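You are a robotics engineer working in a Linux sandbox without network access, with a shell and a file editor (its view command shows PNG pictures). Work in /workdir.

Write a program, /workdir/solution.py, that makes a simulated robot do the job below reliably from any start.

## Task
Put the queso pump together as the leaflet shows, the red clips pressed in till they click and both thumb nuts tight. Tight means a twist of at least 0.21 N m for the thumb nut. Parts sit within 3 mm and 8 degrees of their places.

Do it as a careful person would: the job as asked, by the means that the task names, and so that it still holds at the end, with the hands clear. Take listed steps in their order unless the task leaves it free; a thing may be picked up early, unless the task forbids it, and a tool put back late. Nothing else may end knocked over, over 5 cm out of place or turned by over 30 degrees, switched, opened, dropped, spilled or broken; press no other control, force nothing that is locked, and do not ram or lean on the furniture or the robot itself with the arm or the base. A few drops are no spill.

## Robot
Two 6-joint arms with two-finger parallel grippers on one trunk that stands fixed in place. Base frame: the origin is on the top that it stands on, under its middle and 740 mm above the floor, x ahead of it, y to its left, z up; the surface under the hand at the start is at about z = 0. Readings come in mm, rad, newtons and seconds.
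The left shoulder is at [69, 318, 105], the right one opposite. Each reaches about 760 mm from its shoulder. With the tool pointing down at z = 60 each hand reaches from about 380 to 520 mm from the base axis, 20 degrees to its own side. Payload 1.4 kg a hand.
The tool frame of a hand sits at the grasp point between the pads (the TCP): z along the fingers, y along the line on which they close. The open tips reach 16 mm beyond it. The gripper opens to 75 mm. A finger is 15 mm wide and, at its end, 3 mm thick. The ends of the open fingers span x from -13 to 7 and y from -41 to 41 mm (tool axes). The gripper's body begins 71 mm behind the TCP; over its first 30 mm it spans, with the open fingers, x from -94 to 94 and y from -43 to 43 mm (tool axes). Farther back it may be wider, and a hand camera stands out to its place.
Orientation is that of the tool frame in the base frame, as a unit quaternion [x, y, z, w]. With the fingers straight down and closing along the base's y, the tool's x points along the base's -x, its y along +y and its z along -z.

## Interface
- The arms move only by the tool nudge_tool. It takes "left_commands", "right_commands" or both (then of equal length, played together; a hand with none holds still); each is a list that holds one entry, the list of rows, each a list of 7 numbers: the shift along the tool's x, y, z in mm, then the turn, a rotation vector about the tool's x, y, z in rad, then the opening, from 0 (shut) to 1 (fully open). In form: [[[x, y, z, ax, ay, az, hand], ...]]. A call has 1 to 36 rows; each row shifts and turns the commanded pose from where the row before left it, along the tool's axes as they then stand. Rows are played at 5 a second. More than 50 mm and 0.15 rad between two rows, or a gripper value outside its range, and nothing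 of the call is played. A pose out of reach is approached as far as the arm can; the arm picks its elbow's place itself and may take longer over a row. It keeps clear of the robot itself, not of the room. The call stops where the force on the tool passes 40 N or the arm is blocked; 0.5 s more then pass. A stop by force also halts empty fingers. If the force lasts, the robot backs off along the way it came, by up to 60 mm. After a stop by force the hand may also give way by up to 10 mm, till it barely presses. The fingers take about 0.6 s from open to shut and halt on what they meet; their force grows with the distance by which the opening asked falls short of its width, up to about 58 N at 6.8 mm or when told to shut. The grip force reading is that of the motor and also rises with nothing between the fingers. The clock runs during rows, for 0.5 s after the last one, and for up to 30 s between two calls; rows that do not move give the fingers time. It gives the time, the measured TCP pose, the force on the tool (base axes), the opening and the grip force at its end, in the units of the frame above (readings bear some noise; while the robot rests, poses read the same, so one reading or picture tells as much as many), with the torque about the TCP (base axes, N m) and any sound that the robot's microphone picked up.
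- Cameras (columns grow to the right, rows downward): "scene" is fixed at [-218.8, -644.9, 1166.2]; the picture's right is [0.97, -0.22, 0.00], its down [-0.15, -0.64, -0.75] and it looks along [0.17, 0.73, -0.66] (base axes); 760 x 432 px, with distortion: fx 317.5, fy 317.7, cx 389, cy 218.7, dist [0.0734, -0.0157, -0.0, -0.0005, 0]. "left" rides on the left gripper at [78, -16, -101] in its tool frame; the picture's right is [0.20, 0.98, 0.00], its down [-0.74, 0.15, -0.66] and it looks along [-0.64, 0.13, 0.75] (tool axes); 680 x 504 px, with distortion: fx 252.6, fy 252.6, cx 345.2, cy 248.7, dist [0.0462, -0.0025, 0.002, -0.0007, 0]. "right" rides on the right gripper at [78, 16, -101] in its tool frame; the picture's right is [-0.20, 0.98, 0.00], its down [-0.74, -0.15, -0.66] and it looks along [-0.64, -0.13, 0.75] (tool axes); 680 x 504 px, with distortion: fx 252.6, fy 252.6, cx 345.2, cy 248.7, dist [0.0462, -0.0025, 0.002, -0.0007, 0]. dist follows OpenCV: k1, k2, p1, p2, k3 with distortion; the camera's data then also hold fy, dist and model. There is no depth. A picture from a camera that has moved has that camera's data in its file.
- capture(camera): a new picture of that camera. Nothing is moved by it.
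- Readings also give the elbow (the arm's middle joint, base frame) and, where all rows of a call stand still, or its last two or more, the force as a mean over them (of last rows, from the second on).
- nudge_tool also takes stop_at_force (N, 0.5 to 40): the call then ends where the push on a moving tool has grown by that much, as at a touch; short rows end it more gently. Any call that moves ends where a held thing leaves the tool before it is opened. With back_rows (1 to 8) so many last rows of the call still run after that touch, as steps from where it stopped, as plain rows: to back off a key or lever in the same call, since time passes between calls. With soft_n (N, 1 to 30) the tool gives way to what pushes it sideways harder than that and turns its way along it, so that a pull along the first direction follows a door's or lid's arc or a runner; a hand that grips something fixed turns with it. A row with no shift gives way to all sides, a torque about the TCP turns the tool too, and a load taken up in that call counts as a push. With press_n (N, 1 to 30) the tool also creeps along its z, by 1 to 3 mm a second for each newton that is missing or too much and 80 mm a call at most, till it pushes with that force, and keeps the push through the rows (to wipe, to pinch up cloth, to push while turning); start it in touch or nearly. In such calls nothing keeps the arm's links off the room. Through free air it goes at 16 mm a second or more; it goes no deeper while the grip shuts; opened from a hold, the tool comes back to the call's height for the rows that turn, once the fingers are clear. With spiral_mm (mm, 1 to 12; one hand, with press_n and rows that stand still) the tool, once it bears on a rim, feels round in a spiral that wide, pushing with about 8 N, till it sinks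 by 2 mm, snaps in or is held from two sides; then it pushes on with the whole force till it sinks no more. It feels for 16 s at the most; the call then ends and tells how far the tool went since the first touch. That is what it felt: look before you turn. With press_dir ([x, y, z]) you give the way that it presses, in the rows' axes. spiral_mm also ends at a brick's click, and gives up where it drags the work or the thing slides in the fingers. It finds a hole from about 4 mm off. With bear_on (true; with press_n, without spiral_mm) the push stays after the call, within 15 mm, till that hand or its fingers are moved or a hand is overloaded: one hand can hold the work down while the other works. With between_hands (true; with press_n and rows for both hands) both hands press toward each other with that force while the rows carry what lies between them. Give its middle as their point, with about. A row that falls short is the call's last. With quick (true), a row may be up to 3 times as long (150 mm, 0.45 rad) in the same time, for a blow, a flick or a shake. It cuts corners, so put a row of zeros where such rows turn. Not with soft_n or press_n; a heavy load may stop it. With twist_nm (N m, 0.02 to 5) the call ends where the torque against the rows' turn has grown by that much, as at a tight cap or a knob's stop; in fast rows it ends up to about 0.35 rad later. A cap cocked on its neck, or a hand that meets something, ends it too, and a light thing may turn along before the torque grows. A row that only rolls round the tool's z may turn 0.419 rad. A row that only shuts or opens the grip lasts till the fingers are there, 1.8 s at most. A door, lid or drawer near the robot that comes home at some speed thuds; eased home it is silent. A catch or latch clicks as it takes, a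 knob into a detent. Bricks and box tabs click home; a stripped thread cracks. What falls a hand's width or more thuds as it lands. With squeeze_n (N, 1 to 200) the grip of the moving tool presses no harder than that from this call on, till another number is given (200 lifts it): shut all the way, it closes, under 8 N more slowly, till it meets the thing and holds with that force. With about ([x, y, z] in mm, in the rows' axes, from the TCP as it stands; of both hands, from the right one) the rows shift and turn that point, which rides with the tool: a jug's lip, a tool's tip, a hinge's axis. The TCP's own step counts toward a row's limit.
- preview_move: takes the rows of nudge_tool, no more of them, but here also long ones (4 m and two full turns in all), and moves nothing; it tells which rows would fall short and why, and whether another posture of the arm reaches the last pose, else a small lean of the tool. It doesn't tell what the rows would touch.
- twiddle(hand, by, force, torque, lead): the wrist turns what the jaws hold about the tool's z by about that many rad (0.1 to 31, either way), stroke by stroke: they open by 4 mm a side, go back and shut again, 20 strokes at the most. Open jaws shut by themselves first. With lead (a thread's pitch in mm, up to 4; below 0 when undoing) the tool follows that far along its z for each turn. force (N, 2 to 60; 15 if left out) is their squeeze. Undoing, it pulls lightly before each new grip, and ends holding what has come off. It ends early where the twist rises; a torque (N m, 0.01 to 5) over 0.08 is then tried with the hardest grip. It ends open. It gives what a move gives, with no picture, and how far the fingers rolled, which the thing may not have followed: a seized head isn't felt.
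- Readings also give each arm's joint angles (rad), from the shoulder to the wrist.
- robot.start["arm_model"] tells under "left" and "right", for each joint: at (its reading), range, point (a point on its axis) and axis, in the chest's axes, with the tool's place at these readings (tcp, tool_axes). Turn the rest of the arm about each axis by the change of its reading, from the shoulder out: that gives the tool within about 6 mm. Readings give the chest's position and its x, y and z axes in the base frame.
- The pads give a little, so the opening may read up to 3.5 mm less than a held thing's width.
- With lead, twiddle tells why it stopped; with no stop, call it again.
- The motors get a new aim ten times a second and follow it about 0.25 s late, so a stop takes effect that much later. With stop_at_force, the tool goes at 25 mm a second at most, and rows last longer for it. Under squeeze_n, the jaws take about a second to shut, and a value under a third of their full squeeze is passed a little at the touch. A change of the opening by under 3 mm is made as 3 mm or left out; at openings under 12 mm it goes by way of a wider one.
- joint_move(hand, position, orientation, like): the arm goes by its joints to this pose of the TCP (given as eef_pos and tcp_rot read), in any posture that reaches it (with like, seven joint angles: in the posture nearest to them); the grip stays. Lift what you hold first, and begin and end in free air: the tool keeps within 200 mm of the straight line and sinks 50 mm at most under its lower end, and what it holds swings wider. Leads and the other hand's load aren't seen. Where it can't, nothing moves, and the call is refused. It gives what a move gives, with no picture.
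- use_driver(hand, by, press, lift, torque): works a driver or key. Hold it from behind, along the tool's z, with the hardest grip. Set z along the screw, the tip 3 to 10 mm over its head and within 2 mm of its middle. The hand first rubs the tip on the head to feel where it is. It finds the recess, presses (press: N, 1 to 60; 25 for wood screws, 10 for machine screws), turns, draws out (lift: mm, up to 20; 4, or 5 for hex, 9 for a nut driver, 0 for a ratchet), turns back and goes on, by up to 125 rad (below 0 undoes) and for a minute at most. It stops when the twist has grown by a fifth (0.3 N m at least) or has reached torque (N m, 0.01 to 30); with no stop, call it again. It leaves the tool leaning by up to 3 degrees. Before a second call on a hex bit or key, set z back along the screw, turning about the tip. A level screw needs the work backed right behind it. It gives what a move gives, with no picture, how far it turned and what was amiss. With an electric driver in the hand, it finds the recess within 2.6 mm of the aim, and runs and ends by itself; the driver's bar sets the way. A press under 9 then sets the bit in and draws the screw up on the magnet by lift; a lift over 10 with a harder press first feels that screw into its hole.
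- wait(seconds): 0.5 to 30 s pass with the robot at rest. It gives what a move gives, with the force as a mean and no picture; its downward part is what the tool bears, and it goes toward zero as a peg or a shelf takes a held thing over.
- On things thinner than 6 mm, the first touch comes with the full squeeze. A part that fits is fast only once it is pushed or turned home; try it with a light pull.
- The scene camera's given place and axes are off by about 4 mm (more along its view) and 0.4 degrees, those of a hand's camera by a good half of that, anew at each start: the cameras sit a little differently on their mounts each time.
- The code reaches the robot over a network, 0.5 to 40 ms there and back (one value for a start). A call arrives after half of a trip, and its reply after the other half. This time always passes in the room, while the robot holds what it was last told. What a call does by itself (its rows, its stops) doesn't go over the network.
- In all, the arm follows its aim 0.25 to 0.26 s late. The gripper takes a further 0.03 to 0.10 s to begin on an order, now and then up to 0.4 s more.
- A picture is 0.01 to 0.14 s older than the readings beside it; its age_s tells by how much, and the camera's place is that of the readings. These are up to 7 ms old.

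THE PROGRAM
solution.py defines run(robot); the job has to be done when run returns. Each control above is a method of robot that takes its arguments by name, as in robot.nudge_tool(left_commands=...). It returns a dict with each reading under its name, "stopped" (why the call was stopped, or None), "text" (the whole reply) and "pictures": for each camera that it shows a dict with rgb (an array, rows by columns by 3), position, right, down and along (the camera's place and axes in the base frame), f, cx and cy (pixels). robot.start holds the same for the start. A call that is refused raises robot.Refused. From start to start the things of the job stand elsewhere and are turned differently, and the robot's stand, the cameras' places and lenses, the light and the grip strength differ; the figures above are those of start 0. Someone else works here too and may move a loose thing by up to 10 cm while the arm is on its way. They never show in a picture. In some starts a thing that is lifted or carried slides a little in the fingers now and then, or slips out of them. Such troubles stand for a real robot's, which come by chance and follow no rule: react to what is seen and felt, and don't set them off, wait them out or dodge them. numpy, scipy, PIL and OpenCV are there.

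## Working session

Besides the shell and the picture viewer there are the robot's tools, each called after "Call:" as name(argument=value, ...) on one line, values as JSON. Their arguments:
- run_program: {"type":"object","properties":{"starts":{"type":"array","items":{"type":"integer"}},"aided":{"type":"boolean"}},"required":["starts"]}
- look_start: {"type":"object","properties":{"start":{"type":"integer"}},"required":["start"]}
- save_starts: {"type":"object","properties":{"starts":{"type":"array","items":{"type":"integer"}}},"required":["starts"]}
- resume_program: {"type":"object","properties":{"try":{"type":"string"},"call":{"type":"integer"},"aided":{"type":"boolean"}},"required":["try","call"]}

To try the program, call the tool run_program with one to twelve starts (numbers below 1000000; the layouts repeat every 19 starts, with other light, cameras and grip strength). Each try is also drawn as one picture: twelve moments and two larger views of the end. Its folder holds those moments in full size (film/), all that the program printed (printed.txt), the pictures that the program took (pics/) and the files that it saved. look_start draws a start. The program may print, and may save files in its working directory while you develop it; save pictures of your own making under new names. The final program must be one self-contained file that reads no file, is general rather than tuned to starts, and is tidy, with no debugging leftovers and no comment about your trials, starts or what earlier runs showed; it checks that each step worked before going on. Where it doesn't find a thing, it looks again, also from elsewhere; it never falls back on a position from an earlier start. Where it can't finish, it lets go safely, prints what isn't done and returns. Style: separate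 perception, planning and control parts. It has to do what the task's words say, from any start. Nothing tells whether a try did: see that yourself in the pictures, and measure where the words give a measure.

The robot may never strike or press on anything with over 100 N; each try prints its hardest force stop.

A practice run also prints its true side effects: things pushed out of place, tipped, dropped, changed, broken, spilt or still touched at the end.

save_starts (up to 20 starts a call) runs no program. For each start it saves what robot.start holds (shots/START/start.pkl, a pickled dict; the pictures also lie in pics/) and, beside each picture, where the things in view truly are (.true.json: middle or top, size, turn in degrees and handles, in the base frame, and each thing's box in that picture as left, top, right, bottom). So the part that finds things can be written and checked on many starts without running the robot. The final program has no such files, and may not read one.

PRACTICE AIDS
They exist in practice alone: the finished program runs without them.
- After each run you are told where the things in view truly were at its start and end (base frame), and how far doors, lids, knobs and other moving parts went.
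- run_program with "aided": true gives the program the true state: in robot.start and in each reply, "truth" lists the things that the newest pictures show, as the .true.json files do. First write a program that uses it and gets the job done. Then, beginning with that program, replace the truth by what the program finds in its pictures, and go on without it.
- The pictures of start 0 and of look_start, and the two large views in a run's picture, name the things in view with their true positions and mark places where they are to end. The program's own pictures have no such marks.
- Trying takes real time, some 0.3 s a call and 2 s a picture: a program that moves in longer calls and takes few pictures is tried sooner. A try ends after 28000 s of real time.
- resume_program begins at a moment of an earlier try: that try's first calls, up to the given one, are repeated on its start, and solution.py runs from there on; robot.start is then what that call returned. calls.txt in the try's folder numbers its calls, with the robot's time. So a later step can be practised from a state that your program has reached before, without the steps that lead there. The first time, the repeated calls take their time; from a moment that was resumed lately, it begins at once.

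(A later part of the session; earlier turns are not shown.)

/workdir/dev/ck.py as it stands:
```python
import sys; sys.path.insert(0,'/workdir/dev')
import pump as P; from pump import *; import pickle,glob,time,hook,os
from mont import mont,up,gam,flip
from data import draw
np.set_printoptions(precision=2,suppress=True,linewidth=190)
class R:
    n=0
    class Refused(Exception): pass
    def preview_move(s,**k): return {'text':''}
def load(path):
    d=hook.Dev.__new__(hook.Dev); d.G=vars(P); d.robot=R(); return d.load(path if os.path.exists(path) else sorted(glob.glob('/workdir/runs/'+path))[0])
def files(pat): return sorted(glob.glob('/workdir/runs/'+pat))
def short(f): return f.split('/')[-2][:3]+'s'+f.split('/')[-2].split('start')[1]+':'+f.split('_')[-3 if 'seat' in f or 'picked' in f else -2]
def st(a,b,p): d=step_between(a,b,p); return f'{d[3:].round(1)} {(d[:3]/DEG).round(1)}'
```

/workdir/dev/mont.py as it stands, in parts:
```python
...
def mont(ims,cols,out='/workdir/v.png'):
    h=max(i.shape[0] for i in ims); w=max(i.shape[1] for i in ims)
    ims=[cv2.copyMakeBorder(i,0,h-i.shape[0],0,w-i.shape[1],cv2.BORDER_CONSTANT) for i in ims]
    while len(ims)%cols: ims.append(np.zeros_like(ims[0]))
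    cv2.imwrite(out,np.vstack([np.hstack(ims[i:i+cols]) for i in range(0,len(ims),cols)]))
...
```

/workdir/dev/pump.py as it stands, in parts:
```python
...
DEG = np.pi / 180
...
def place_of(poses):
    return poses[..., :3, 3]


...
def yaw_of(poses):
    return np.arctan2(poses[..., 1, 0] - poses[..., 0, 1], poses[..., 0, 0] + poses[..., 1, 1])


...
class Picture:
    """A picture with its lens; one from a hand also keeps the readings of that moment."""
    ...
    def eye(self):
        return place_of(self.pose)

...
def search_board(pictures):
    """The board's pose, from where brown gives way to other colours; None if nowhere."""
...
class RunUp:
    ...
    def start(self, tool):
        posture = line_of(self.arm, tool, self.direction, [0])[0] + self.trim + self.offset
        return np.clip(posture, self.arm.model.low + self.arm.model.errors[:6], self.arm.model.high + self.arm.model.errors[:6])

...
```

Call:
run_program(starts=[19,21,23,26,29,35,27,22,28,32,33,36])

```text
start 19: the program ran to its end; ended at 1670 s after 928 calls; force stops 0; side effects: none; picture: runs/016_start19/film.png
truly, at the start (base frame, mm): pump housing middle [325.0, 350.0, 70.0], turned -90.0 degrees; bronze bush middle [160.0, 583.0, 13.0], turned 63.0 degrees; black rotor middle [311.0, 500.0, 29.0], turned -90.0 degrees; white roller middle [249.0, 519.0, 22.0], turned -78.0 degrees; white roller middle [147.0, 673.0, 9.0], turned 85.0 degrees; white roller middle [145.0, 81.0, 10.0], turned 92.0 degrees; white roller middle [388.0, 24.0, 22.0], turned 173.0 degrees; blue retainer middle [256.0, 679.0, 22.0], turned -156.0 degrees; pump tube middle [421.0, 572.0, 19.0], turned 0.0 degrees; clear cover middle [411.0, 135.0, 35.0], turned -90.0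 degrees; red tube clip middle [157.0, 248.0, 14.0], turned -166.0 degrees; red tube clip middle [252.0, 111.0, 18.0], turned 140.0 degrees; thumb nut middle [180.0, 432.0, 21.0], turned 88.0 degrees; thumb nut middle [280.0, -23.0, 9.0], turned -56.0 degrees; loose red shirt middle [272.0, -147.0, 44.0], its own corners (two of the hem, then the upper outer ends) [[177.0, -157.0, 5.0], [282.0, -128.0, 2.0], [192.0, -277.0, 12.0], [202.0, -88.0, 1.0]], the middle of its top edge [383.0, -180.0, 5.0], 12% lying open; brown prep board middle [436.0, 350.0, 6.0], turned -90.0 degrees
truly, at the end (base frame, mm): pump housing middle [323.0, 351.0, 70.0], turned -89.0 degrees; black rotor middle [334.0, 351.0, 78.0], turned -88.0 degrees; white roller middle [320.0, 336.0, 77.0], turned -83.0 degrees; white roller middle [319.0, 365.0, 77.0], turned 99.0 degrees; white roller middle [349.0, 366.0, 77.0], turned 161.0 degrees; white roller middle [350.0, 337.0, 77.0], turned -155.0 degrees; blue retainer middle [335.0, 351.0, 97.0], turned -179.0 degrees; pump tube middle [300.0, 352.0, 77.0], turned -89.0 degrees; clear cover middle [335.0, 352.0, 110.0], turned -89.0 degrees; red tube clip middle [257.0, 311.0, 87.0], turned 91.0 degrees; red tube clip middle [256.0, 390.0, 87.0], turned 90.0 degrees; thumb nut middle [335.0, 279.0, 124.0], turned -33.0 degrees; thumb nut middle [333.0, 423.0, 124.0], turned 140.0 degrees; loose red shirt middle [280.0, -157.0, 37.0], its own corners (two of the hem, then the upper outer ends) [[181.0, -177.0, 3.0], [285.0, -136.0, 2.0], [206.0, -290.0, 13.0], [204.0, -100.0, 1.0]], the middle of its top edge [390.0, -186.0, 4.0], 12% lying open; brown prep board middle [436.0, 350.0, 6.0], turned -90.0 degrees; queso pump leaflet middle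 [603.0, 350.0, 145.0], turned -90.0 degrees
sim 1670s real 3745s cpu 122s calls 928; [211] roller: it is not where it was | [430] clip: the left arm was stopped: fell short | [433] the left arm was stopped: fell short | [437] the left arm was stopped: fell short | [440] the left arm was stopped: fell short | [440] clip: it is not where it was | [443] the left arm was stopped: fell short | [446] the left arm was stopped: fell short | [468] clip: the left arm was stopped: fell short | [472] the left arm was stopped: fell short | [699] nut: the fingers stop 8 mm from their place | [714] nut: the fingers stop 10 mm from their place | [742] nut: it is not where it was | [774] nut: it is not where it was | push nut | [928] done: the pump is together and both nuts are tight

start 21: the program ran to its end; ended at 1470 s after 761 calls; force stops 0; side effects: none; picture: runs/016_start21/film.png
truly, at the start (base frame, mm): pump housing middle [300.0, 279.0, 70.0], turned 79.0 degrees; bronze bush middle [195.0, 684.0, 14.0], turned -166.0 degrees; black rotor middle [295.0, 534.0, 29.0], turned -91.0 degrees; white roller middle [281.0, 617.0, 22.0], turned 34.0 degrees; white roller middle [184.0, 582.0, 22.0], turned -72.0 degrees; white roller middle [307.0, 133.0, 22.0], turned -94.0 degrees; blue retainer middle [398.0, 687.0, 20.0], turned 52.0 degrees; pump tube middle [421.0, 552.0, 19.0], turned -6.0 degrees; clear cover middle [398.0, 69.0, 35.0], turned -95.0 degrees; red tube clip middle [174.0, 180.0, 18.0], turned -137.0 degrees; red tube clip middle [428.0, 298.0, 18.0], turned -89.0 degrees; thumb nut middle [140.0, 228.0, 9.0], turned -102.0 degrees; thumb nut middle [272.0, -17.0, 9.0], turned -45.0 degrees; brown prep board middle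 [436.0, 350.0, 6.0], turned -90.0 degrees; queso pump leaflet middle [603.0, 350.0, 145.0], turned -90.0 degrees; loose red shirt middle [272.0, -147.0, 44.0], its own corners (two of the hem, then the upper outer ends) [[177.0, -157.0, 5.0], [282.0, -128.0, 2.0], [192.0, -277.0, 12.0], [202.0, -88.0, 1.0]], the middle of its top edge [383.0, -180.0, 5.0], 12% lying open
truly, at the end (base frame, mm): pump housing middle [300.0, 279.0, 70.0], turned 79.0 degrees; white roller middle [277.0, 298.0, 77.0], turned 165.0 degrees; blue retainer middle [289.0, 281.0, 97.0], turned -11.0 degrees; pump tube middle [326.0, 274.0, 77.0], turned 78.0 degrees; clear cover middle [290.0, 281.0, 110.0], turned 79.0 degrees; red tube clip middle [373.0, 305.0, 87.0], turned 79.0 degrees; red tube clip middle [358.0, 228.0, 87.0], turned -102.0 degrees; thumb nut middle [140.0, 228.0, 9.0], turned -102.0 degrees; thumb nut middle [303.0, 352.0, 124.0], turned -104.0 degrees; loose red shirt middle [272.0, -148.0, 43.0], its own corners (two of the hem, then the upper outer ends) [[177.0, -157.0, 5.0], [282.0, -128.0, 2.0], [192.0, -277.0, 12.0], [202.0, -87.0, 1.0]], the middle of its top edge [383.0, -180.0, 5.0], 12% lying open; brown prep board middle [436.0, 350.0, 6.0], turned -90.0 degrees; queso pump leaflet middle [603.0, 350.0, 145.0], turned -90.0 degrees
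sim 1470s real 2439s cpu 165s calls 761; [384] clip: it sticks 12 mm above its seat | [699] nut: the left arm was stopped: fell short | [699] nut: no grasp reaches it, and it cannot be pushed | [704] nut: no grasp reaches it, and it cannot be pushed | [708] nut: no grasp reaches it, and it cannot be pushed | [712] nut: no grasp reaches it, and it cannot be pushed | [716] nut: no grasp reaches it, and it cannot be pushed | [720] nut: no grasp reaches it, and it cannot be pushed | [724] nut: no grasp reaches it, and it cannot be pushed | [728] nut: no grasp reaches it, and it cannot be pushed | [732] nut: no grasp reaches it, and it cannot be pushed | [736] nut: no grasp reaches it, and it cannot be pushed | [740] nut: no grasp reach

start 23: the program ran to its end; ended at 80 s after 39 calls; force stops 0; side effects: none; picture: runs/016_start23/film.png
truly, at the start (base frame, mm): pump housing middle [325.0, 350.0, 70.0], turned -90.0 degrees; bronze bush middle [470.0, 414.0, 17.0], turned -119.0 degrees; black rotor middle [415.0, 533.0, 29.0], turned -62.0 degrees; white roller middle [262.0, 697.0, 9.0], turned -172.0 degrees; white roller middle [144.0, 479.0, 9.0], turned 89.0 degrees; white roller middle [223.0, -14.0, 9.0], turned 180.0 degrees; white roller middle [247.0, 108.0, 22.0], turned -3.0 degrees; blue retainer middle [308.0, 567.0, 22.0], turned -84.0 degrees; pump tube middle [464.0, 668.0, 19.0], turned 114.0 degrees; clear cover middle [411.0, 135.0, 35.0], turned -90.0 degrees; red tube clip middle [159.0, 159.0, 15.0], turned -76.0 degrees; red tube clip middle [319.0, 140.0, 18.0], turned -149.0 degrees; loose red shirt middle [272.0, -147.0, 44.0], its own corners (two of the hem, then the upper outer ends) [[177.0, -157.0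, 5.0], [282.0, -128.0, 2.0], [192.0, -277.0, 12.0], [202.0, -88.0, 1.0]], the middle of its top edge [383.0, -180.0, 5.0], 12% lying open; brown prep board middle [436.0, 350.0, 6.0], turned -90.0 degrees
truly, at the end (base frame, mm): pump housing middle [325.0, 350.0, 70.0], turned -90.0 degrees; black rotor middle [415.0, 533.0, 29.0], turned -62.0 degrees; white roller middle [262.0, 697.0, 9.0], turned -172.0 degrees; white roller middle [144.0, 479.0, 9.0], turned 89.0 degrees; white roller middle [223.0, -14.0, 9.0], turned 180.0 degrees; white roller middle [247.0, 108.0, 22.0], turned -3.0 degrees; blue retainer middle [308.0, 567.0, 22.0], turned -84.0 degrees; pump tube middle [464.0, 668.0, 19.0], turned 114.0 degrees; clear cover middle [411.0, 135.0, 35.0], turned -90.0 degrees; red tube clip middle [159.0, 159.0, 15.0], turned -76.0 degrees; loose red shirt middle [272.0, -147.0, 44.0], its own corners (two of the hem, then the upper outer ends) [[177.0, -157.0, 5.0], [282.0, -128.0, 2.0], [192.0, -277.0, 12.0], [202.0, -88.0, 1.0]], the middle of its top edge [383.0, -180.0, 5.0], 12% lying open; brown prep board middle [436.0, 350.0, 6.0], turned -90.0 degrees
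sim 80s real 122s cpu 13s calls 39; [38] the housing is not in view | [39] not done: bush, rotor, roller, retainer, tube, clip, cover, nut

start 26: the program ran to its end; ended at 1613 s after 827 calls; force stops 0; side effects: none; picture: runs/016_start26/film.png
truly, at the start (base frame, mm): pump housing middle [325.0, -50.0, 70.0], turned -90.0 degrees; bronze bush middle [458.0, 40.0, 17.0], turned -10.0 degrees; black rotor middle [297.0, 115.0, 29.0], turned 149.0 degrees; white roller middle [243.0, 181.0, 22.0], turned 44.0 degrees; white roller middle [145.0, 250.0, 9.0], turned -86.0 degrees; white roller middle [188.0, -369.0, 22.0], turned 21.0 degrees; white roller middle [437.0, -143.0, 22.0], turned -7.0 degrees; blue retainer middle [311.0, 262.0, 22.0], turned -20.0 degrees; pump tube middle [421.0, 172.0, 19.0], turned 0.0 degrees; clear cover middle [411.0, -265.0, 35.0], turned -90.0 degrees; red tube clip middle [180.0, -90.0, 18.0], turned 130.0 degrees; red tube clip middle [310.0, -388.0, 13.0], turned -46.0 degrees; thumb nut middle [133.0, -99.0, 9.0], turned -9.0 degrees; thumb nut middle [323.0, -278.0, 21.0], turned -179.0 degrees; brown prep board middle [436.0, -50.0, 6.0], turned -90.0 degrees; loose red shirt middle [272.0, -547.0, 44.0], its own corners (two of the hem, then the upper outer ends) [[177.0, -557.0, 5.0], [282.0, -528.0, 2.0], [192.0, -677.0, 12.0], [202.0, -488.0, 1.0]], the middle of its top edge [383.0, -580.0, 5.0], 12% lying open
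truly, at the end (base frame, mm): pump housing middle [324.0, -51.0, 70.0], turned -91.0 degrees; black rotor middle [336.0, -51.0, 78.0], turned -180.0 degrees; white roller middle [321.0, -36.0, 77.0], turned 35.0 degrees; white roller middle [351.0, -65.0, 77.0], turned 46.0 degrees; white roller middle [321.0, -65.0, 77.0], turned 112.0 degrees; white roller middle [351.0, -35.0, 77.0], turned 64.0 degrees; blue retainer middle [335.0, -51.0, 97.0], turned -90.0 degrees; pump tube middle [300.0, -51.0, 77.0], turned -91.0 degrees; clear cover middle [336.0, -50.0, 110.0], turned -90.0 degrees; red tube clip middle [258.0, -11.0, 87.0], turned -90.0 degrees; thumb nut middle [335.0, -123.0, 124.0], turned -74.0 degrees; thumb nut middle [336.0, 21.0, 124.0], turned 173.0 degrees; loose red shirt middle [273.0, -544.0, 36.0], its own corners (two of the hem, then the upper outer ends) [[177.0, -560.0, 5.0], [282.0, -529.0, 2.0], [197.0, -680.0, 12.0], [199.0, -488.0, 1.0]], the middle of its top edge [385.0, -582.0, 4.0], 13% lying open
sim 1613s real 3166s cpu 168s calls 827; push clip | [476] clip: the fingers stop 8 mm from their place | [827] done: the pump is together and both nuts are tight

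start 29: the program ran to its end; ended at 1053 s after 554 calls; force stops 0; side effects: none; picture: runs/016_start29/film.png
truly, at the start (base frame, mm): pump housing middle [316.0, 356.0, 70.0], turned -87.0 degrees; black rotor middle [183.0, 670.0, 29.0], turned -173.0 degrees; white roller middle [180.0, 485.0, 22.0], turned 146.0 degrees; white roller middle [160.0, 51.0, 10.0], turned -147.0 degrees; white roller middle [271.0, 36.0, 22.0], turned -69.0 degrees; blue retainer middle [304.0, 570.0, 22.0], turned -87.0 degrees; pump tube middle [402.0, 582.0, 19.0], turned 3.0 degrees; clear cover middle [411.0, 145.0, 35.0], turned -87.0 degrees; red tube clip middle [142.0, 295.0, 13.0], turned 135.0 degrees; thumb nut middle [240.0, 227.0, 21.0], turned 163.0 degrees; thumb nut middle [257.0, 98.0, 21.0], turned 126.0 degrees; brown prep board middle [427.0, 361.0, 6.0], turned -87.0 degrees; queso pump leaflet middle [594.0, 368.0, 145.0], turned -87.0 degrees; loose red shirt middle [272.0, -147.0, 44.0], its own corners (two of the hem, then the upper outer ends) [[177.0, -157.0, 5.0], [282.0, -128.0, 2.0], [192.0, -277.0, 12.0], [202.0, -88.0, 1.0]], the middle of its top edge [383.0, -180.0, 5.0], 12% lying open
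truly, at the end (base frame, mm): pump housing middle [316.0, 356.0, 70.0], turned -87.0 degrees; black rotor middle [327.0, 357.0, 78.0], turned -178.0 degrees; white roller middle [312.0, 371.0, 77.0], turned -56.0 degrees; white roller middle [312.0, 341.0, 77.0], turned 131.0 degrees; white roller middle [342.0, 342.0, 77.0], turned -6.0 degrees; blue retainer middle [327.0, 356.0, 97.0], turned -87.0 degrees; pump tube middle [292.0, 356.0, 77.0], turned -87.0 degrees; clear cover middle [411.0, 145.0, 35.0], turned -87.0 degrees; red tube clip middle [142.0, 295.0, 12.0], turned 135.0 degrees; red tube clip middle [247.0, 393.0, 87.0], turned -88.0 degrees; thumb nut middle [240.0, 227.0, 21.0], turned 163.0 degrees; thumb nut middle [257.0, 98.0, 21.0], turned 126.0 degrees; loose red shirt middle [272.0, -147.0, 43.0], its own corners (two of the hem, then the upper outer ends) [[177.0, -157.0, 5.0], [282.0, -128.0, 2.0], [192.0, -277.0, 12.0], [202.0, -88.0, 1.0]], the middle of its top edge [383.0, -180.0, 5.0], 12% lying open; brown prep board middle [427.0, 361.0, 6.0], turned -87.0 degrees; queso pump leaflet middle [596.0, 367.0, 145.0], turned -87.0 degrees
sim 1053s real 1417s cpu 168s calls 554; [364] clip: it is not where it was | [403] clip: it is not where it was | [413] clip: it is not where it was | [423] clip: it is not where it was | [433] clip: it is not where it was | [443] clip: it is not where it was | [453] clip: it is not where it was | [463] clip: it is not where it was | [473] clip: it is not where it was | [483] clip: it is not where it was | [493] clip: it is not where it was | [503] clip: it is not where it was | [513] clip: it is not where it was | [523] clip: it is not where it was | [533] clip: it is not where it was | [543] clip: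 it is not where it was | [553] clip: it is not where it was | [553] the clip could not be put in | [554] not done: clip, cover, nut

start 35: the program ran to its end; ended at 443 s after 227 calls; force stops 0; side effects: none; picture: runs/016_start35/film.png
truly, at the start (base frame, mm): pump housing middle [212.0, 69.0, 68.0], turned 2.0 degrees; bronze bush middle [407.0, 67.0, 17.0], turned -102.0 degrees; black rotor middle [186.0, 359.0, 29.0], turned 86.0 degrees; white roller middle [276.0, 277.0, 22.0], turned -46.0 degrees; white roller middle [444.0, 190.0, 22.0], turned -24.0 degrees; white roller middle [327.0, -163.0, 22.0], turned 111.0 degrees; blue retainer middle [283.0, 360.0, 22.0], turned 44.0 degrees; pump tube middle [415.0, 339.0, 19.0], turned -7.0 degrees; clear cover middle [411.0, -165.0, 35.0], turned -90.0 degrees; red tube clip middle [263.0, -103.0, 18.0], turned -92.0 degrees; red tube clip middle [357.0, 54.0, 18.0], turned -81.0 degrees; thumb nut middle [149.0, -63.0, 15.0], turned 112.0 degrees; thumb nut middle [344.0, -291.0, 14.0], turned 50.0 degrees; loose red shirt middle [272.0, -447.0, 44.0], its own corners (two of the hem, then the upper outer ends) [[177.0, -457.0, 5.0], [282.0, -428.0, 2.0], [192.0, -577.0, 12.0], [202.0, -388.0, 1.0]], the middle of its top edge [383.0, -480.0, 5.0], 12% lying open; brown prep board middle [436.0, 50.0, 6.0], turned -90.0 degrees; queso pump leaflet middle [603.0, 50.0, 145.0], turned -90.0 degrees
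truly, at the end (base frame, mm): pump housing middle [212.0, 69.0, 68.0], turned 2.0 degrees; black rotor middle [211.0, 80.0, 76.0], turned 7.0 degrees; white roller middle [227.0, 67.0, 76.0], turned -70.0 degrees; white roller middle [444.0, 190.0, 22.0], turned -24.0 degrees; white roller middle [152.0, -280.0, 10.0], turned -45.0 degrees; white roller middle [195.0, 93.0, 75.0], turned -126.0 degrees; blue retainer middle [283.0, 360.0, 22.0], turned 44.0 degrees; pump tube middle [415.0, 339.0, 19.0], turned -7.0 degrees; clear cover middle [411.0, -165.0, 35.0], turned -90.0 degrees; red tube clip middle [263.0, -103.0, 18.0], turned -92.0 degrees; red tube clip middle [357.0, 54.0, 18.0], turned -81.0 degrees; thumb nut middle [149.0, -63.0, 15.0], turned 112.0 degrees; thumb nut middle [343.0, -291.0, 14.0], turned 51.0 degrees; brown prep board middle [436.0, 50.0, 6.0], turned -90.0 degrees; queso pump leaflet middle [603.0, 50.0, 145.0], turned -90.0 degrees

start 27: the program ran to its end; ended at 1458 s after 808 calls; force stops 0; side effects: none; picture: runs/016_start27/film.png
truly, at the start (base frame, mm): pump housing middle [325.0, 350.0, 70.0], turned -90.0 degrees; bronze bush middle [303.0, 564.0, 17.0], turned 114.0 degrees; black rotor middle [157.0, 682.0, 26.0], turned -167.0 degrees; white roller middle [380.0, 463.0, 22.0], turned -158.0 degrees; white roller middle [234.0, 527.0, 22.0], turned 3.0 degrees; white roller middle [154.0, 62.0, 10.0], turned 160.0 degrees; white roller middle [258.0, 68.0, 22.0], turned -73.0 degrees; blue retainer middle [287.0, 661.0, 22.0], turned -142.0 degrees; pump tube middle [421.0, 572.0, 19.0], turned 0.0 degrees; clear cover middle [411.0, 135.0, 35.0], turned -90.0 degrees; red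 tube clip middle [226.0, 135.0, 29.0], turned -90.0 degrees; thumb nut middle [276.0, 150.0, 21.0], turned 59.0 degrees; thumb nut middle [462.0, 265.0, 21.0], turned 178.0 degrees; loose red shirt middle [272.0, -147.0, 44.0], its own corners (two of the hem, then the upper outer ends) [[177.0, -157.0, 5.0], [282.0, -128.0, 2.0], [192.0, -277.0, 12.0], [202.0, -88.0, 1.0]], the middle of its top edge [383.0, -180.0, 5.0], 12% lying open; brown prep board middle [436.0, 350.0, 6.0], turned -90.0 degrees
truly, at the end (base frame, mm): pump housing middle [325.0, 350.0, 70.0], turned -90.0 degrees; black rotor middle [336.0, 350.0, 78.0], turned 89.0 degrees; white roller middle [351.0, 365.0, 77.0], turned 25.0 degrees; blue retainer middle [336.0, 350.0, 97.0], turned -179.0 degrees; pump tube middle [301.0, 350.0, 77.0], turned -90.0 degrees; clear cover middle [337.0, 350.0, 110.0], turned -90.0 degrees; red tube clip middle [258.0, 311.0, 87.0], turned -90.0 degrees; red tube clip middle [258.0, 390.0, 87.0], turned 88.0 degrees; thumb nut middle [336.0, 278.0, 124.0], turned 64.0 degrees; thumb nut middle [336.0, 422.0, 124.0], turned 143.0 degrees; loose red shirt middle [272.0, -147.0, 44.0], its own corners (two of the hem, then the upper outer ends) [[177.0, -157.0, 5.0], [282.0, -128.0, 2.0], [192.0, -277.0, 12.0], [202.0, -88.0, 1.0]], the middle of its top edge [383.0, -180.0, 5.0], 12% lying open; brown prep board middle [436.0, 350.0, 6.0], turned -90.0 degrees; queso pump leaflet middle [603.0, 350.0, 145.0], turned -90.0 degrees
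sim 1458s real 2748s cpu 80s calls 808; [280] tube: it does not show between the fingers | [282] tube: it does not show between the fingers | [284] tube: it does not show between the fingers | [294] tube: it is not where it was | [318] tube: it has slipped in the fingers | [416] clip: it sticks 15 mm above its seat | [438] clip: it sticks 15 mm above its seat | [494] clip: it sticks 15 mm above its seat | [808] done: the pump is together and both nuts are tight

start 22: the program ran to its end; ended at 1366 s after 716 calls; force stops 0; side effects: none; picture: runs/016_start22/film.png
truly, at the start (base frame, mm): pump housing middle [309.0, 355.0, 70.0], turned -88.0 degrees; bronze bush middle [165.0, 571.0, 17.0], turned 81.0 degrees; black rotor middle [256.0, 661.0, 29.0], turned 9.0 degrees; white roller middle [458.0, 467.0, 22.0], turned 37.0 degrees; white roller middle [350.0, 505.0, 22.0], turned -39.0 degrees; white roller middle [191.0, -5.0, 9.0], turned -2.0 degrees; white roller middle [272.0, 30.0, 22.0], turned 117.0 degrees; blue retainer middle [404.0, 484.0, 22.0], turned -179.0 degrees; pump tube middle [415.0, 627.0, 19.0], turned 176.0 degrees; clear cover middle [401.0, 142.0, 35.0], turned -88.0 degrees; red tube clip middle [173.0, 386.0, 18.0], turned 125.0 degrees; red tube clip middle [160.0, 144.0, 18.0], turned -51.0 degrees; thumb nut middle [263.0, 196.0, 21.0], turned -38.0 degrees; thumb nut middle [286.0, 134.0, 21.0], turned -88.0 degrees; loose red shirt middle [272.0, -147.0, 44.0], its own corners (two of the hem, then the upper outer ends) [[177.0, -157.0, 5.0], [282.0, -128.0, 2.0], [192.0, -277.0, 12.0], [202.0, -88.0, 1.0]], the middle of its top edge [383.0, -180.0, 5.0], 12% lying open; brown prep board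 middle [420.0, 358.0, 6.0], turned -88.0 degrees
truly, at the end (base frame, mm): pump housing middle [307.0, 355.0, 70.0], turned -88.0 degrees; black rotor middle [318.0, 356.0, 78.0], turned 2.0 degrees; white roller middle [333.0, 341.0, 77.0], turned -135.0 degrees; white roller middle [332.0, 371.0, 77.0], turned -19.0 degrees; white roller middle [303.0, 370.0, 77.0], turned -141.0 degrees; white roller middle [304.0, 340.0, 77.0], turned -158.0 degrees; blue retainer middle [318.0, 355.0, 97.0], turned -179.0 degrees; pump tube middle [280.0, 354.0, 77.0], turned -88.0 degrees; clear cover middle [317.0, 355.0, 110.0], turned -88.0 degrees; red tube clip middle [242.0, 314.0, 87.0], turned 92.0 degrees; red tube clip middle [239.0, 393.0, 87.0], turned 93.0 degrees; thumb nut middle [316.0, 427.0, 124.0], turned -9.0 degrees; thumb nut middle [320.0, 283.0, 124.0], turned -49.0 degrees; loose red shirt middle [272.0, -147.0, 44.0], its own corners (two of the hem, then the upper outer ends) [[177.0, -157.0, 5.0], [282.0, -128.0, 2.0], [192.0, -277.0, 12.0], [202.0, -88.0, 1.0]], the middle of its top edge [383.0, -180.0, 5.0], 12% lying open; brown prep board middle [420.0, 358.0, 6.0], turned -88.0 degrees; queso pump leaflet middle [586.0, 363.0, 145.0], turned -88.0 degrees
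sim 1366s real 2432s cpu 94s calls 716; [716] done: the pump is together and both nuts are tight

start 28: the program ran to its end; ended at 1682 s after 876 calls; force stops 0; side effects: none; picture: runs/016_start28/film.png
truly, at the start (base frame, mm): pump housing middle [325.0, 350.0, 70.0], turned -90.0 degrees; bronze bush middle [179.0, 580.0, 17.0], turned -155.0 degrees; black rotor middle [456.0, 387.0, 29.0], turned -78.0 degrees; white roller middle [213.0, -8.0, 10.0], turned -84.0 degrees; white roller middle [305.0, 86.0, 22.0], turned -129.0 degrees; pump tube middle [421.0, 572.0, 19.0], turned 0.0 degrees; clear cover middle [402.0, 46.0, 35.0], turned 93.0 degrees; red tube clip middle [210.0, 268.0, 18.0], turned 167.0 degrees; red tube clip middle [240.0, 79.0, 18.0], turned 63.0 degrees; thumb nut middle [447.0, 171.0, 21.0], turned 116.0 degrees; brown prep board middle [436.0, 350.0, 6.0], turned -90.0 degrees; queso pump leaflet middle [603.0, 350.0, 145.0], turned -90.0 degrees; loose red shirt middle [272.0, -147.0, 44.0], its own corners (two of the hem, then the upper outer ends) [[177.0, -157.0, 5.0], [282.0, -128.0, 2.0], [192.0, -277.0, 12.0], [202.0, -88.0, 1.0]], the middle of its top edge [383.0, -180.0, 5.0], 12% lying open
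truly, at the end (base frame, mm): pump housing middle [324.0, 350.0, 70.0], turned -90.0 degrees; black rotor middle [335.0, 350.0, 78.0], turned -89.0 degrees; white roller middle [320.0, 335.0, 77.0], turned -149.0 degrees; white roller middle [350.0, 335.0, 77.0], turned 156.0 degrees; white roller middle [320.0, 364.0, 77.0], turned 23.0 degrees; white roller middle [349.0, 365.0, 77.0], turned -49.0 degrees; blue retainer middle [335.0, 350.0, 97.0], turned -180.0 degrees; pump tube middle [299.0, 350.0, 77.0], turned -90.0 degrees; clear cover middle [336.0, 349.0, 110.0], turned -90.0 degrees; red tube clip middle [257.0, 311.0, 87.0], turned -90.0 degrees; red tube clip middle [257.0, 390.0, 87.0], turned 91.0 degrees; thumb nut middle [335.0, 422.0, 124.0], turned -131.0 degrees; thumb nut middle [335.0, 278.0, 124.0], turned 7.0 degrees; loose red shirt middle [272.0, -147.0, 44.0], its own corners (two of the hem, then the upper outer ends) [[177.0, -157.0, 5.0], [282.0, -128.0, 2.0], [192.0, -277.0, 12.0], [202.0, -88.0, 1.0]], the middle of its top edge [383.0, -180.0, 5.0], 12% lying open; brown prep board middle [436.0, 350.0, 6.0], turned -90.0 degrees; queso pump leaflet middle [603.0, 350.0, 145.0], turned -90.0 degrees
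sim 1682s real 3312s cpu 96s calls 876; [61] bush: it sticks 13 mm above its seat | [120] roller: it is not where it was | [431] clip: it has slipped in the fingers | [445] clip: it is not where it was | [546] cover: it sticks 5 mm above its seat | [574] cover: it sticks 6 mm above its seat | [743] nut: the fingers stop 5 mm from their place | [774] nut: it sticks 6 mm above its seat | [876] done: the pump is together and both nuts are tight

start 32: the program ran to its end; ended at 1061 s after 544 calls; force stops 0; side effects: none; picture: runs/016_start32/film.png
truly, at the start (base frame, mm): pump housing middle [325.0, 350.0, 70.0], turned -90.0 degrees; bronze bush middle [279.0, 666.0, 17.0], turned -89.0 degrees; black rotor middle [311.0, 500.0, 29.0], turned -90.0 degrees; white roller middle [183.0, 539.0, 22.0], turned -100.0 degrees; white roller middle [129.0, 101.0, 10.0], turned -11.0 degrees; white roller middle [357.0, -3.0, 9.0], turned -2.0 degrees; blue retainer middle [181.0, 486.0, 22.0], turned -162.0 degrees; pump tube middle [423.0, 603.0, 19.0], turned -3.0 degrees; clear cover middle [411.0, 135.0, 35.0], turned -90.0 degrees; red tube clip middle [156.0, 346.0, 14.0], turned 131.0 degrees; red tube clip middle [467.0, 271.0, 18.0], turned -2.0 degrees; thumb nut middle [223.0, 184.0, 21.0], turned 3.0 degrees; thumb nut middle [446.0, 344.0, 21.0], turned 89.0 degrees; loose red shirt middle [272.0, -147.0, 44.0], its own corners (two of the hem, then the upper outer ends) [[177.0, -157.0, 5.0], [282.0, -128.0, 2.0], [192.0, -277.0, 12.0], [202.0, -88.0, 1.0]], the middle of its top edge [383.0, -180.0, 5.0], 12% lying open; brown prep board middle [436.0, 350.0, 6.0], turned -90.0 degrees
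truly, at the end (base frame, mm): pump housing middle [325.0, 350.0, 70.0], turned -90.0 degrees; black rotor middle [336.0, 350.0, 78.0], turned -87.0 degrees; blue retainer middle [336.0, 350.0, 97.0], turned -177.0 degrees; pump tube middle [302.0, 350.0, 77.0], turned -90.0 degrees; clear cover middle [411.0, 135.0, 35.0], turned -90.0 degrees; red tube clip middle [143.0, 307.0, 6.0], turned 132.0 degrees; red tube clip middle [258.0, 390.0, 87.0], turned 89.0 degrees; thumb nut middle [214.0, 186.0, 21.0], turned 0.0 degrees; thumb nut middle [446.0, 344.0, 21.0], turned 89.0 degrees; loose red shirt middle [272.0, -147.0, 42.0], its own corners (two of the hem, then the upper outer ends) [[177.0, -157.0, 5.0], [282.0, -128.0, 2.0], [192.0, -277.0, 12.0], [202.0, -88.0, 1.0]], the middle of its top edge [383.0, -180.0, 5.0], 12% lying open; brown prep board middle [436.0, 350.0, 6.0], turned -90.0 degrees; queso pump leaflet middle [607.0, 354.0, 145.0], turned -90.0 degrees
sim 1061s real 1585s cpu 194s calls 544; [370] clip: the left arm was stopped: fell short | push clip | [396] clip: the left arm was stopped: fell short | [396] clip: no grasp reaches it, and it cannot be pushed | [402] the left arm was stopped: fell short | push clip | [420] the left arm was stopped: fell short | [425] clip: it is not where it was | [443] clip: it is not where it was | [447] clip: it is not where it was | [452] clip: it is not where it was | [462] clip: it is not where it was | [476] clip: it is not where it was | [480] clip: it is not where it was | [484] the left arm was stopped: fell short | [486] clip: it is not where it was | [491] clip: it is not where it was | [496] clip: it is not where it was | [506] clip

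start 33: the program ran to its end; ended at 824 s after 565 calls; force stops 0; side effects: queso clip0 is still touched; picture: runs/016_start33/film.png
truly, at the start (base frame, mm): pump housing middle [325.0, 350.0, 70.0], turned -90.0 degrees; bronze bush middle [287.0, 520.0, 17.0], turned 130.0 degrees; white roller middle [201.0, 700.0, 9.0], turned 3.0 degrees; white roller middle [250.0, 650.0, 22.0], turned -157.0 degrees; white roller middle [152.0, 119.0, 10.0], turned 111.0 degrees; blue retainer middle [306.0, 638.0, 22.0], turned 2.0 degrees; pump tube middle [467.0, 623.0, 19.0], turned -88.0 degrees; clear cover middle [411.0, 135.0, 35.0], turned -90.0 degrees; red tube clip middle [226.0, 135.0, 29.0], turned -90.0 degrees; thumb nut middle [179.0, 424.0, 21.0], turned 157.0 degrees; thumb nut middle [315.0, 71.0, 21.0], turned -34.0 degrees; loose red shirt middle [272.0, -147.0, 44.0], its own corners (two of the hem, then the upper outer ends) [[177.0, -157.0, 5.0], [282.0, -128.0, 2.0], [192.0, -277.0, 12.0], [202.0, -88.0, 1.0]], the middle of its top edge [383.0, -180.0, 5.0], 12% lying open; brown prep board middle [436.0, 350.0, 6.0], turned -90.0 degrees
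truly, at the end (base frame, mm): pump housing middle [325.0, 350.0, 70.0], turned -90.0 degrees; black rotor middle [336.0, 350.0, 78.0], turned -180.0 degrees; white roller middle [321.0, 365.0, 77.0], turned -80.0 degrees; blue retainer middle [336.0, 350.0, 97.0], turned 0.0 degrees; pump tube middle [301.0, 349.0, 77.0], turned -90.0 degrees; clear cover middle [411.0, 135.0, 35.0], turned -90.0 degrees; red tube clip middle [190.0, 313.0, 37.0], turned -35.0 degrees; red tube clip middle [258.0, 389.0, 87.0], turned 90.0 degrees; thumb nut middle [179.0, 424.0, 21.0], turned 157.0 degrees; thumb nut middle [315.0, 71.0, 21.0], turned -34.0 degrees; loose red shirt middle [272.0, -147.0, 44.0], its own corners (two of the hem, then the upper outer ends) [[177.0, -157.0, 5.0], [282.0, -128.0, 2.0], [192.0, -277.0, 12.0], [202.0, -88.0, 1.0]], the middle of its top edge [383.0, -180.0, 5.0], 12% lying open; brown prep board middle [436.0, 350.0, 6.0], turned -90.0 degrees; queso pump leaflet middle [603.0, 350.0, 145.0], turned -90.0 degrees
sim 824s real 1199s cpu 90s calls 565; [198] roller: the fingers shut to 0 mm instead of 19 | [203] roller: it is not where it was | push clip | [415] clip: the left arm was stopped: fell short | [419] the left arm was stopped: fell short | [423] clip: the left arm was stopped: fell short | [427] the left arm was stopped: fell short | [431] clip: the left arm was stopped: fell short | [435] the left arm was stopped: fell short | [438] clip: the left arm was stopped: fell short | [442] the left arm was stopped: fell short | [445] clip: the left arm was stopped: fell short | [449] the left arm was stopped: fell short | [452] clip: the left arm was stopped: fell short | [456] the left arm was stopped: fell short | [459] clip: the le

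start 36: the program ran to its end; ended at 1191 s after 658 calls; force stops 0; side effects: none; picture: runs/016_start36/film.png
truly, at the start (base frame, mm): pump housing middle [223.0, 336.0, 68.0], turned -2.0 degrees; bronze bush middle [404.0, 388.0, 17.0], turned -48.0 degrees; black rotor middle [400.0, 523.0, 29.0], turned 147.0 degrees; white roller middle [429.0, 330.0, 22.0], turned -129.0 degrees; white roller middle [232.0, 474.0, 22.0], turned 9.0 degrees; white roller middle [231.0, 25.0, 22.0], turned 140.0 degrees; white roller middle [322.0, 34.0, 22.0], turned 10.0 degrees; blue retainer middle [181.0, 567.0, 22.0], turned -93.0 degrees; pump tube middle [330.0, 641.0, 19.0], turned -96.0 degrees; clear cover middle [411.0, 135.0, 35.0], turned -90.0 degrees; red tube clip middle [168.0, 465.0, 18.0], turned 32.0 degrees; red tube clip middle [257.0, 148.0, 18.0], turned 96.0 degrees; thumb nut middle [258.0, 204.0, 21.0], turned 125.0 degrees; thumb nut middle [277.0, 79.0, 21.0], turned 118.0 degrees; brown prep board middle [436.0, 350.0, 6.0], turned -90.0 degrees; queso pump leaflet middle [603.0, 350.0, 145.0], turned -90.0 degrees
truly, at the end (base frame, mm): pump housing middle [223.0, 336.0, 68.0], turned -2.0 degrees; bronze bush middle [224.0, 347.0, 55.0], turned -146.0 degrees; black rotor middle [64.0, 447.0, 17.0], turned 46.0 degrees; white roller middle [206.0, 359.0, 68.0], turned -125.0 degrees; white roller middle [203.0, 322.0, 63.0], turned -105.0 degrees; blue retainer middle [181.0, 567.0, 22.0], turned -94.0 degrees; pump tube middle [329.0, 627.0, 19.0], turned -94.0 degrees; clear cover middle [411.0, 135.0, 35.0], turned -90.0 degrees; red tube clip middle [139.0, 456.0, 6.0], turned 32.0 degrees;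 red tube clip middle [257.0, 148.0, 18.0], turned 96.0 degrees; thumb nut middle [258.0, 204.0, 21.0], turned 125.0 degrees; thumb nut middle [277.0, 79.0, 21.0], turned 118.0 degrees; loose red shirt middle [259.0, -156.0, 38.0], its own corners (two of the hem, then the upper outer ends) [[168.0, -169.0, 4.0], [271.0, -138.0, 2.0], [197.0, -292.0, 12.0], [185.0, -95.0, 1.0]], the middle of its top edge [383.0, -179.0, 4.0], 13% lying open; brown prep board middle [436.0, 350.0, 6.0], turned -90.0 degrees; queso pump leaflet middle [608.0, 349.0, 145.0], turned -90.0 degrees
sim 1191s real 1766s cpu 150s calls 658; [151] roller: it does not show in its seat | [181] roller: it is no longer in line with its seat | [213] roller: it does not show in its seat | [254] roller: it does not show in its seat | [301] roller: it does not show in its seat | [319] roller: it is not where it was | [334] roller: it is not where it was | [347] roller: it is not where it was | [400] roller: it is not where it was | [410] roller: it is not where it was | [431] roller: it is not where it was | [495] roller: it does not show in its seat | [506] roller: it is not where it was | [548] roller: it is not where it was | [575] roller: it is not where it was | [590] roller: it is not where it was | [657] roller: it is not where i
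```

```bash
cd /workdir; cat runs/016_start23/log.txt | head -20; ls runs/016_start23 runs/016_start23/pics | head -60; echo; tail -30 runs/016_start35/log.txt | cut -c1-220
```

```text
[38 72s] !! the housing is not in view
[39 80s] !! not done: bush, rotor, roller, retainer, tube, clip, cover, nut
runs/016_start23:
calls.txt
film
film.png
log.txt
ov
pics
printed.txt
solution.py

runs/016_start23/pics:
000_left.json
000_left.png
000_right.json
000_right.png
000_scene.json
000_scene.png
005_right.json
005_right.png
007_right.json
007_right.png
009_right.json
009_right.png
012_right.json
012_right.png
014_right.json
014_right.png
017_right.json
017_right.png
019_right.json
019_right.png
021_right.json
021_right.png
024_right.json
024_right.png
027_right.json
027_right.png
029_right.json
029_right.png
032_right.json
032_right.png
034_right.json
034_right.png
037_right.json
037_right.png
039_right.json
039_right.png
042_right.json
042_right.png
044_right.json
044_right.png
047_right.json
047_right.png

    self.next_move(kind, to_seat=in_this_grasp < 3)
    ~~~~~~~~~~~~~~^^^^^^^^^^^^^^^^^^^^^^^^^^^^^^^^^
  File "solution.py", line 2749, in next_move
    handling.fetch(kind)
    ~~~~~~~~~~~~~~^^^^^^
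  File "solution.py", line 2501, in fetch
    part, reach = self.choose(self.site.loose(kind))
                  ~~~~~~~~~~~^^^^^^^^^^^^^^^^^^^^^^^
  File "/workdir/dev/hook.py", line 27, in w
    r=fn(*a,**k)
  File "solution.py", line 2481, in choose
    reach = self.first_allowed(owners)
  File "solution.py", line 2475, in first_allowed
    return next((reach for reach in reaches[:40] if self.crew.arms[reach.side].may_reach(reach.tool)), None)
  File "solution.py", line 2475, in <genexpr>
    return next((reach for reach in reaches[:40] if self.crew.arms[reach.side].may_reach(reach.tool)), None)
                                                    ~~~~~~~~~~~~~~~~~~~~~~~~~~~~~~~~~~~~^^^^^^^^^^^^
  File "solution.py", line 2060, in may_reach
    text = self.robot.preview_move(**{self.side + '_commands': [rows[-self.MOST_ROWS:]]})['text']
           ~~~~~~~~~~~~~~~~~~~~~~~^^^^^^^^^^^^^^^^^^^^^^^^^^^^^^^^^^^^^^^^^^^^^^^^^^^^^^^
  File "/workdir/dev/rec.py", line 10, in call
    try: r=fn(**kw)
           ~~^^^^^^
           ~~~~~~~~~~~~^^
Refused: row 14 goes too far
```

View /workdir/runs/016_start23/film.png

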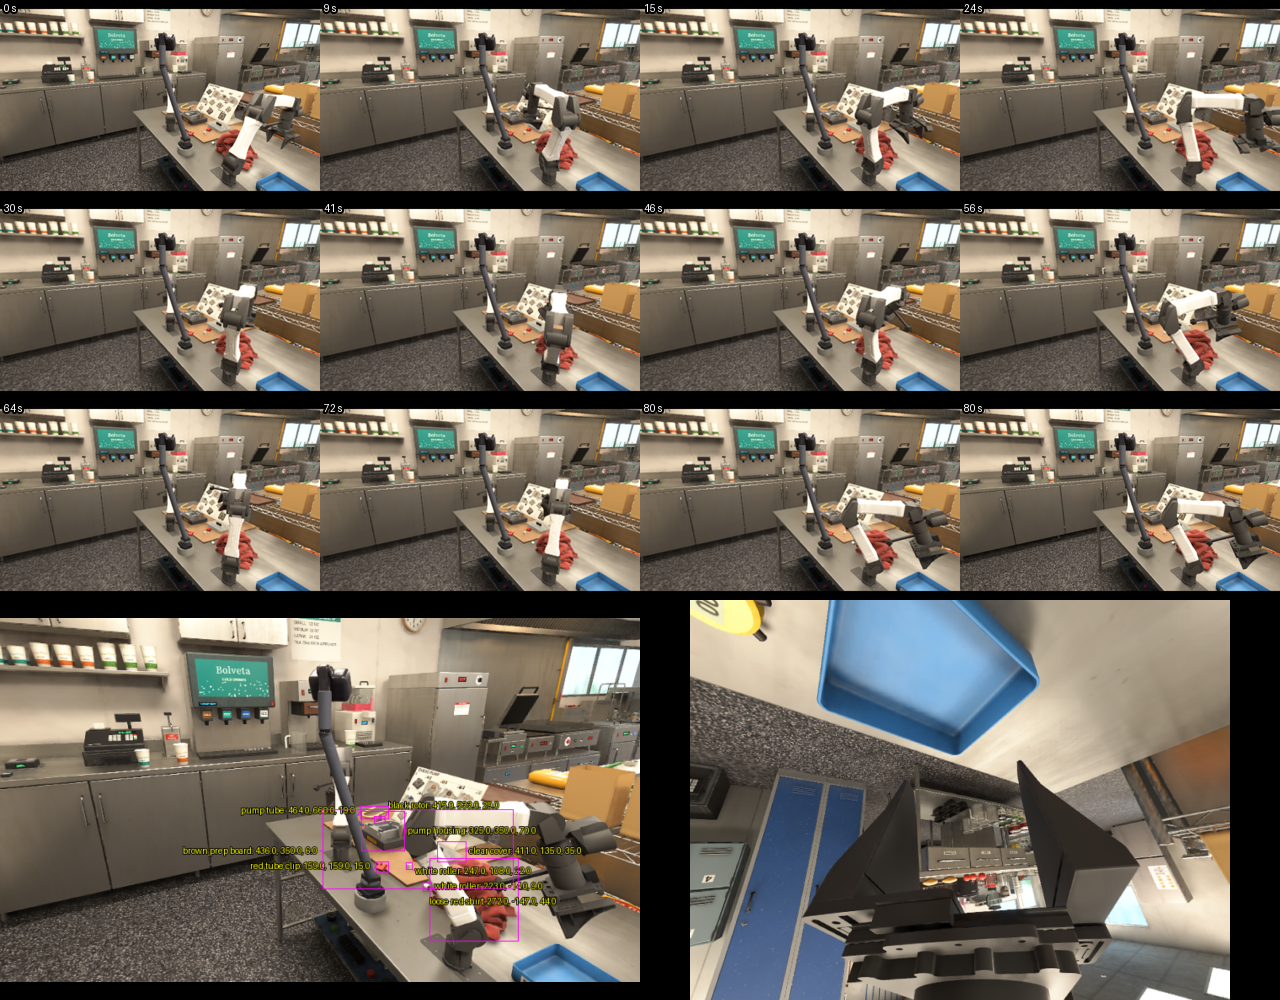

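Call:
save_starts(starts=[23,100,101,102,103,104,105,106,107,108,109,110,111,112,113,114,115,116,117,118])

```text
shots/23: start.pkl, pics/000_scene.true.json, pics/000_right.true.json, pics/000_left.true.json
shots/100: start.pkl, pics/000_scene.true.json, pics/000_right.true.json, pics/000_left.true.json
shots/101: start.pkl, pics/000_scene.true.json, pics/000_right.true.json, pics/000_left.true.json
shots/102: start.pkl, pics/000_scene.true.json, pics/000_right.true.json, pics/000_left.true.json
shots/103: start.pkl, pics/000_scene.true.json, pics/000_right.true.json, pics/000_left.true.json
shots/104: start.pkl, pics/000_scene.true.json, pics/000_right.true.json, pics/000_left.true.json
shots/105: start.pkl, pics/000_scene.true.json, pics/000_right.true.json, pics/000_left.true.json
shots/106: start.pkl, pics/000_scene.true.json, pics/000_right.true.json, pics/000_left.true.json
shots/107: start.pkl, pics/000_scene.true.json, pics/000_right.true.json, pics/000_left.true.json
shots/108: start.pkl, pics/000_scene.true.json, pics/000_right.true.json, pics/000_left.true.json
shots/109: start.pkl, pics/000_scene.true.json, pics/000_right.true.json, pics/000_left.true.json
shots/110: start.pkl, pics/000_scene.true.json, pics/000_right.true.json, pics/000_left.true.json
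shots/111: start.pkl, pics/000_scene.true.json, pics/000_right.true.json, pics/000_left.true.json
shots/112: start.pkl, pics/000_scene.true.json, pics/000_right.true.json, pics/000_left.true.json
shots/113: start.pkl, pics/000_scene.true.json, pics/000_right.true.json, pics/000_left.true.json
shots/114: start.pkl, pics/000_scene.true.json, pics/000_right.true.json, pics/000_left.true.json
shots/115: start.pkl, pics/000_scene.true.json, pics/000_right.true.json, pics/000_left.true.json
shots/116: start.pkl, pics/000_scene.true.json, pics/000_right.true.json, pics/000_left.true.json
shots/117: start.pkl, pics/000_scene.true.json, pics/000_right.true.json, pics/000_left.true.json
shots/118: start.pkl, pics/000_scene.true.json, pics/000_right.true.json, pics/000_left.true.json
```

Call:
save_starts(starts=[119,120,121,122,123,124,125,126,127,128,129,130,131,132,133,134,135,136,137,138])

```text
shots/119: start.pkl, pics/000_scene.true.json, pics/000_right.true.json, pics/000_left.true.json
shots/120: start.pkl, pics/000_scene.true.json, pics/000_right.true.json, pics/000_left.true.json
shots/121: start.pkl, pics/000_scene.true.json, pics/000_right.true.json, pics/000_left.true.json
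shots/122: start.pkl, pics/000_scene.true.json, pics/000_right.true.json, pics/000_left.true.json
shots/123: start.pkl, pics/000_scene.true.json, pics/000_right.true.json, pics/000_left.true.json
shots/124: start.pkl, pics/000_scene.true.json, pics/000_right.true.json, pics/000_left.true.json
shots/125: start.pkl, pics/000_scene.true.json, pics/000_right.true.json, pics/000_left.true.json
shots/126: start.pkl, pics/000_scene.true.json, pics/000_right.true.json, pics/000_left.true.json
shots/127: start.pkl, pics/000_scene.true.json, pics/000_right.true.json, pics/000_left.true.json
shots/128: start.pkl, pics/000_scene.true.json, pics/000_right.true.json, pics/000_left.true.json
shots/129: start.pkl, pics/000_scene.true.json, pics/000_right.true.json, pics/000_left.true.json
shots/130: start.pkl, pics/000_scene.true.json, pics/000_right.true.json, pics/000_left.true.json
shots/131: start.pkl, pics/000_scene.true.json, pics/000_right.true.json, pics/000_left.true.json
shots/132: start.pkl, pics/000_scene.true.json, pics/000_right.true.json, pics/000_left.true.json
shots/133: start.pkl, pics/000_scene.true.json, pics/000_right.true.json, pics/000_left.true.json
shots/134: start.pkl, pics/000_scene.true.json, pics/000_right.true.json, pics/000_left.true.json
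shots/135: start.pkl, pics/000_scene.true.json, pics/000_right.true.json, pics/000_left.true.json
shots/136: start.pkl, pics/000_scene.true.json, pics/000_right.true.json, pics/000_left.true.json
shots/137: start.pkl, pics/000_scene.true.json, pics/000_right.true.json, pics/000_left.true.json
shots/138: start.pkl, pics/000_scene.true.json, pics/000_right.true.json, pics/000_left.true.json
```

```bash
cd /workdir && export OMP_NUM_THREADS=1; cat dev/mont.py; cat > dev/t_board.py <<'EOF'
from ck import *
import json
ims=[];bad=0
for n in sorted(int(os.path.basename(d)) for d in glob.glob('/workdir/shots/*')):
    s=pickle.load(open(f'/workdir/shots/{n}/start.pkl','rb')); pic=Picture(s['pictures']['scene'])
    T=[t for t in json.load(open(f'/workdir/shots/{n}/pics/000_scene.true.json'))['things'] if 'board' in t['name']]
    tr=T[0]['middle'] if T else None
    b=search_board([pic]); e=None if b is None or tr is None else (place_of(b)-tr)[:2].round()
    if e is None or abs(e).max()>20: print(n,n%19,pic.eye.round(),tr,e,b is not None and round(yaw_of(b)/DEG)); bad+=1; ims.append(pic.rgb[:,:,::-1].copy())
print(bad)
if ims: mont(ims[:6],2)
EOF
python3 dev/t_board.py
```

```text
import cv2,numpy as np,pickle,sys
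def mont(ims,cols,out='/workdir/v.png'):
    h=max(i.shape[0] for i in ims); w=max(i.shape[1] for i in ims)
    ims=[cv2.copyMakeBorder(i,0,h-i.shape[0],0,w-i.shape[1],cv2.BORDER_CONSTANT) for i in ims]
    while len(ims)%cols: ims.append(np.zeros_like(ims[0]))
    cv2.imwrite(out,np.vstack([np.hstack(ims[i:i+cols]) for i in range(0,len(ims),cols)]))
def up(im,f): return cv2.resize(im,None,fx=f,fy=f,interpolation=cv2.INTER_CUBIC)
def bgr(pic): return np.ascontiguousarray(pic['rgb'][:,:,::-1])
def flip(im): return cv2.rotate(im,cv2.ROTATE_180)
def gam(im,g=0.6): return (255*(im/255.)**g).astype(np.uint8)
def snaps(run,name=None): return [e for e in pickle.load(open(f'/workdir/runs/{run}/log.pkl','rb')) if e['kind']=='snap' and (name is None or e['name']==name)]
def zoom(pic,x0,y0,x1,y1,f,g=0.7,grid=20):
    """crop of the 180-degree flipped picture, with ticks in flipped pixel coordinates"""
    im=up(gam(flip(bgr(pic)),g)[y0:y1,x0:x1],f)
    for x in range((x0//grid+1)*grid,x1,grid):
        X=int((x-x0+.5)*f); cv2.line(im,(X,0),(X,8),(0,255,255)); cv2.putText(im,str(x),(X-12,20),0,0.4,(0,255,255))
    for y in range((y0//grid+1)*grid,y1,grid):
        Y=int((y-y0+.5)*f); cv2.line(im,(0,Y),(8,Y),(0,255,255)); cv2.putText(im,str(y),(10,Y+4),0,0.4,(0,255,255))
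    return imTraceback (most recent call last):
  File "/workdir/dev/t_board.py", line 7, in <module>
    tr=T[0]['middle'] if T else None
       ~~~~^^^^^^^^^^
KeyError: 'middle'
```

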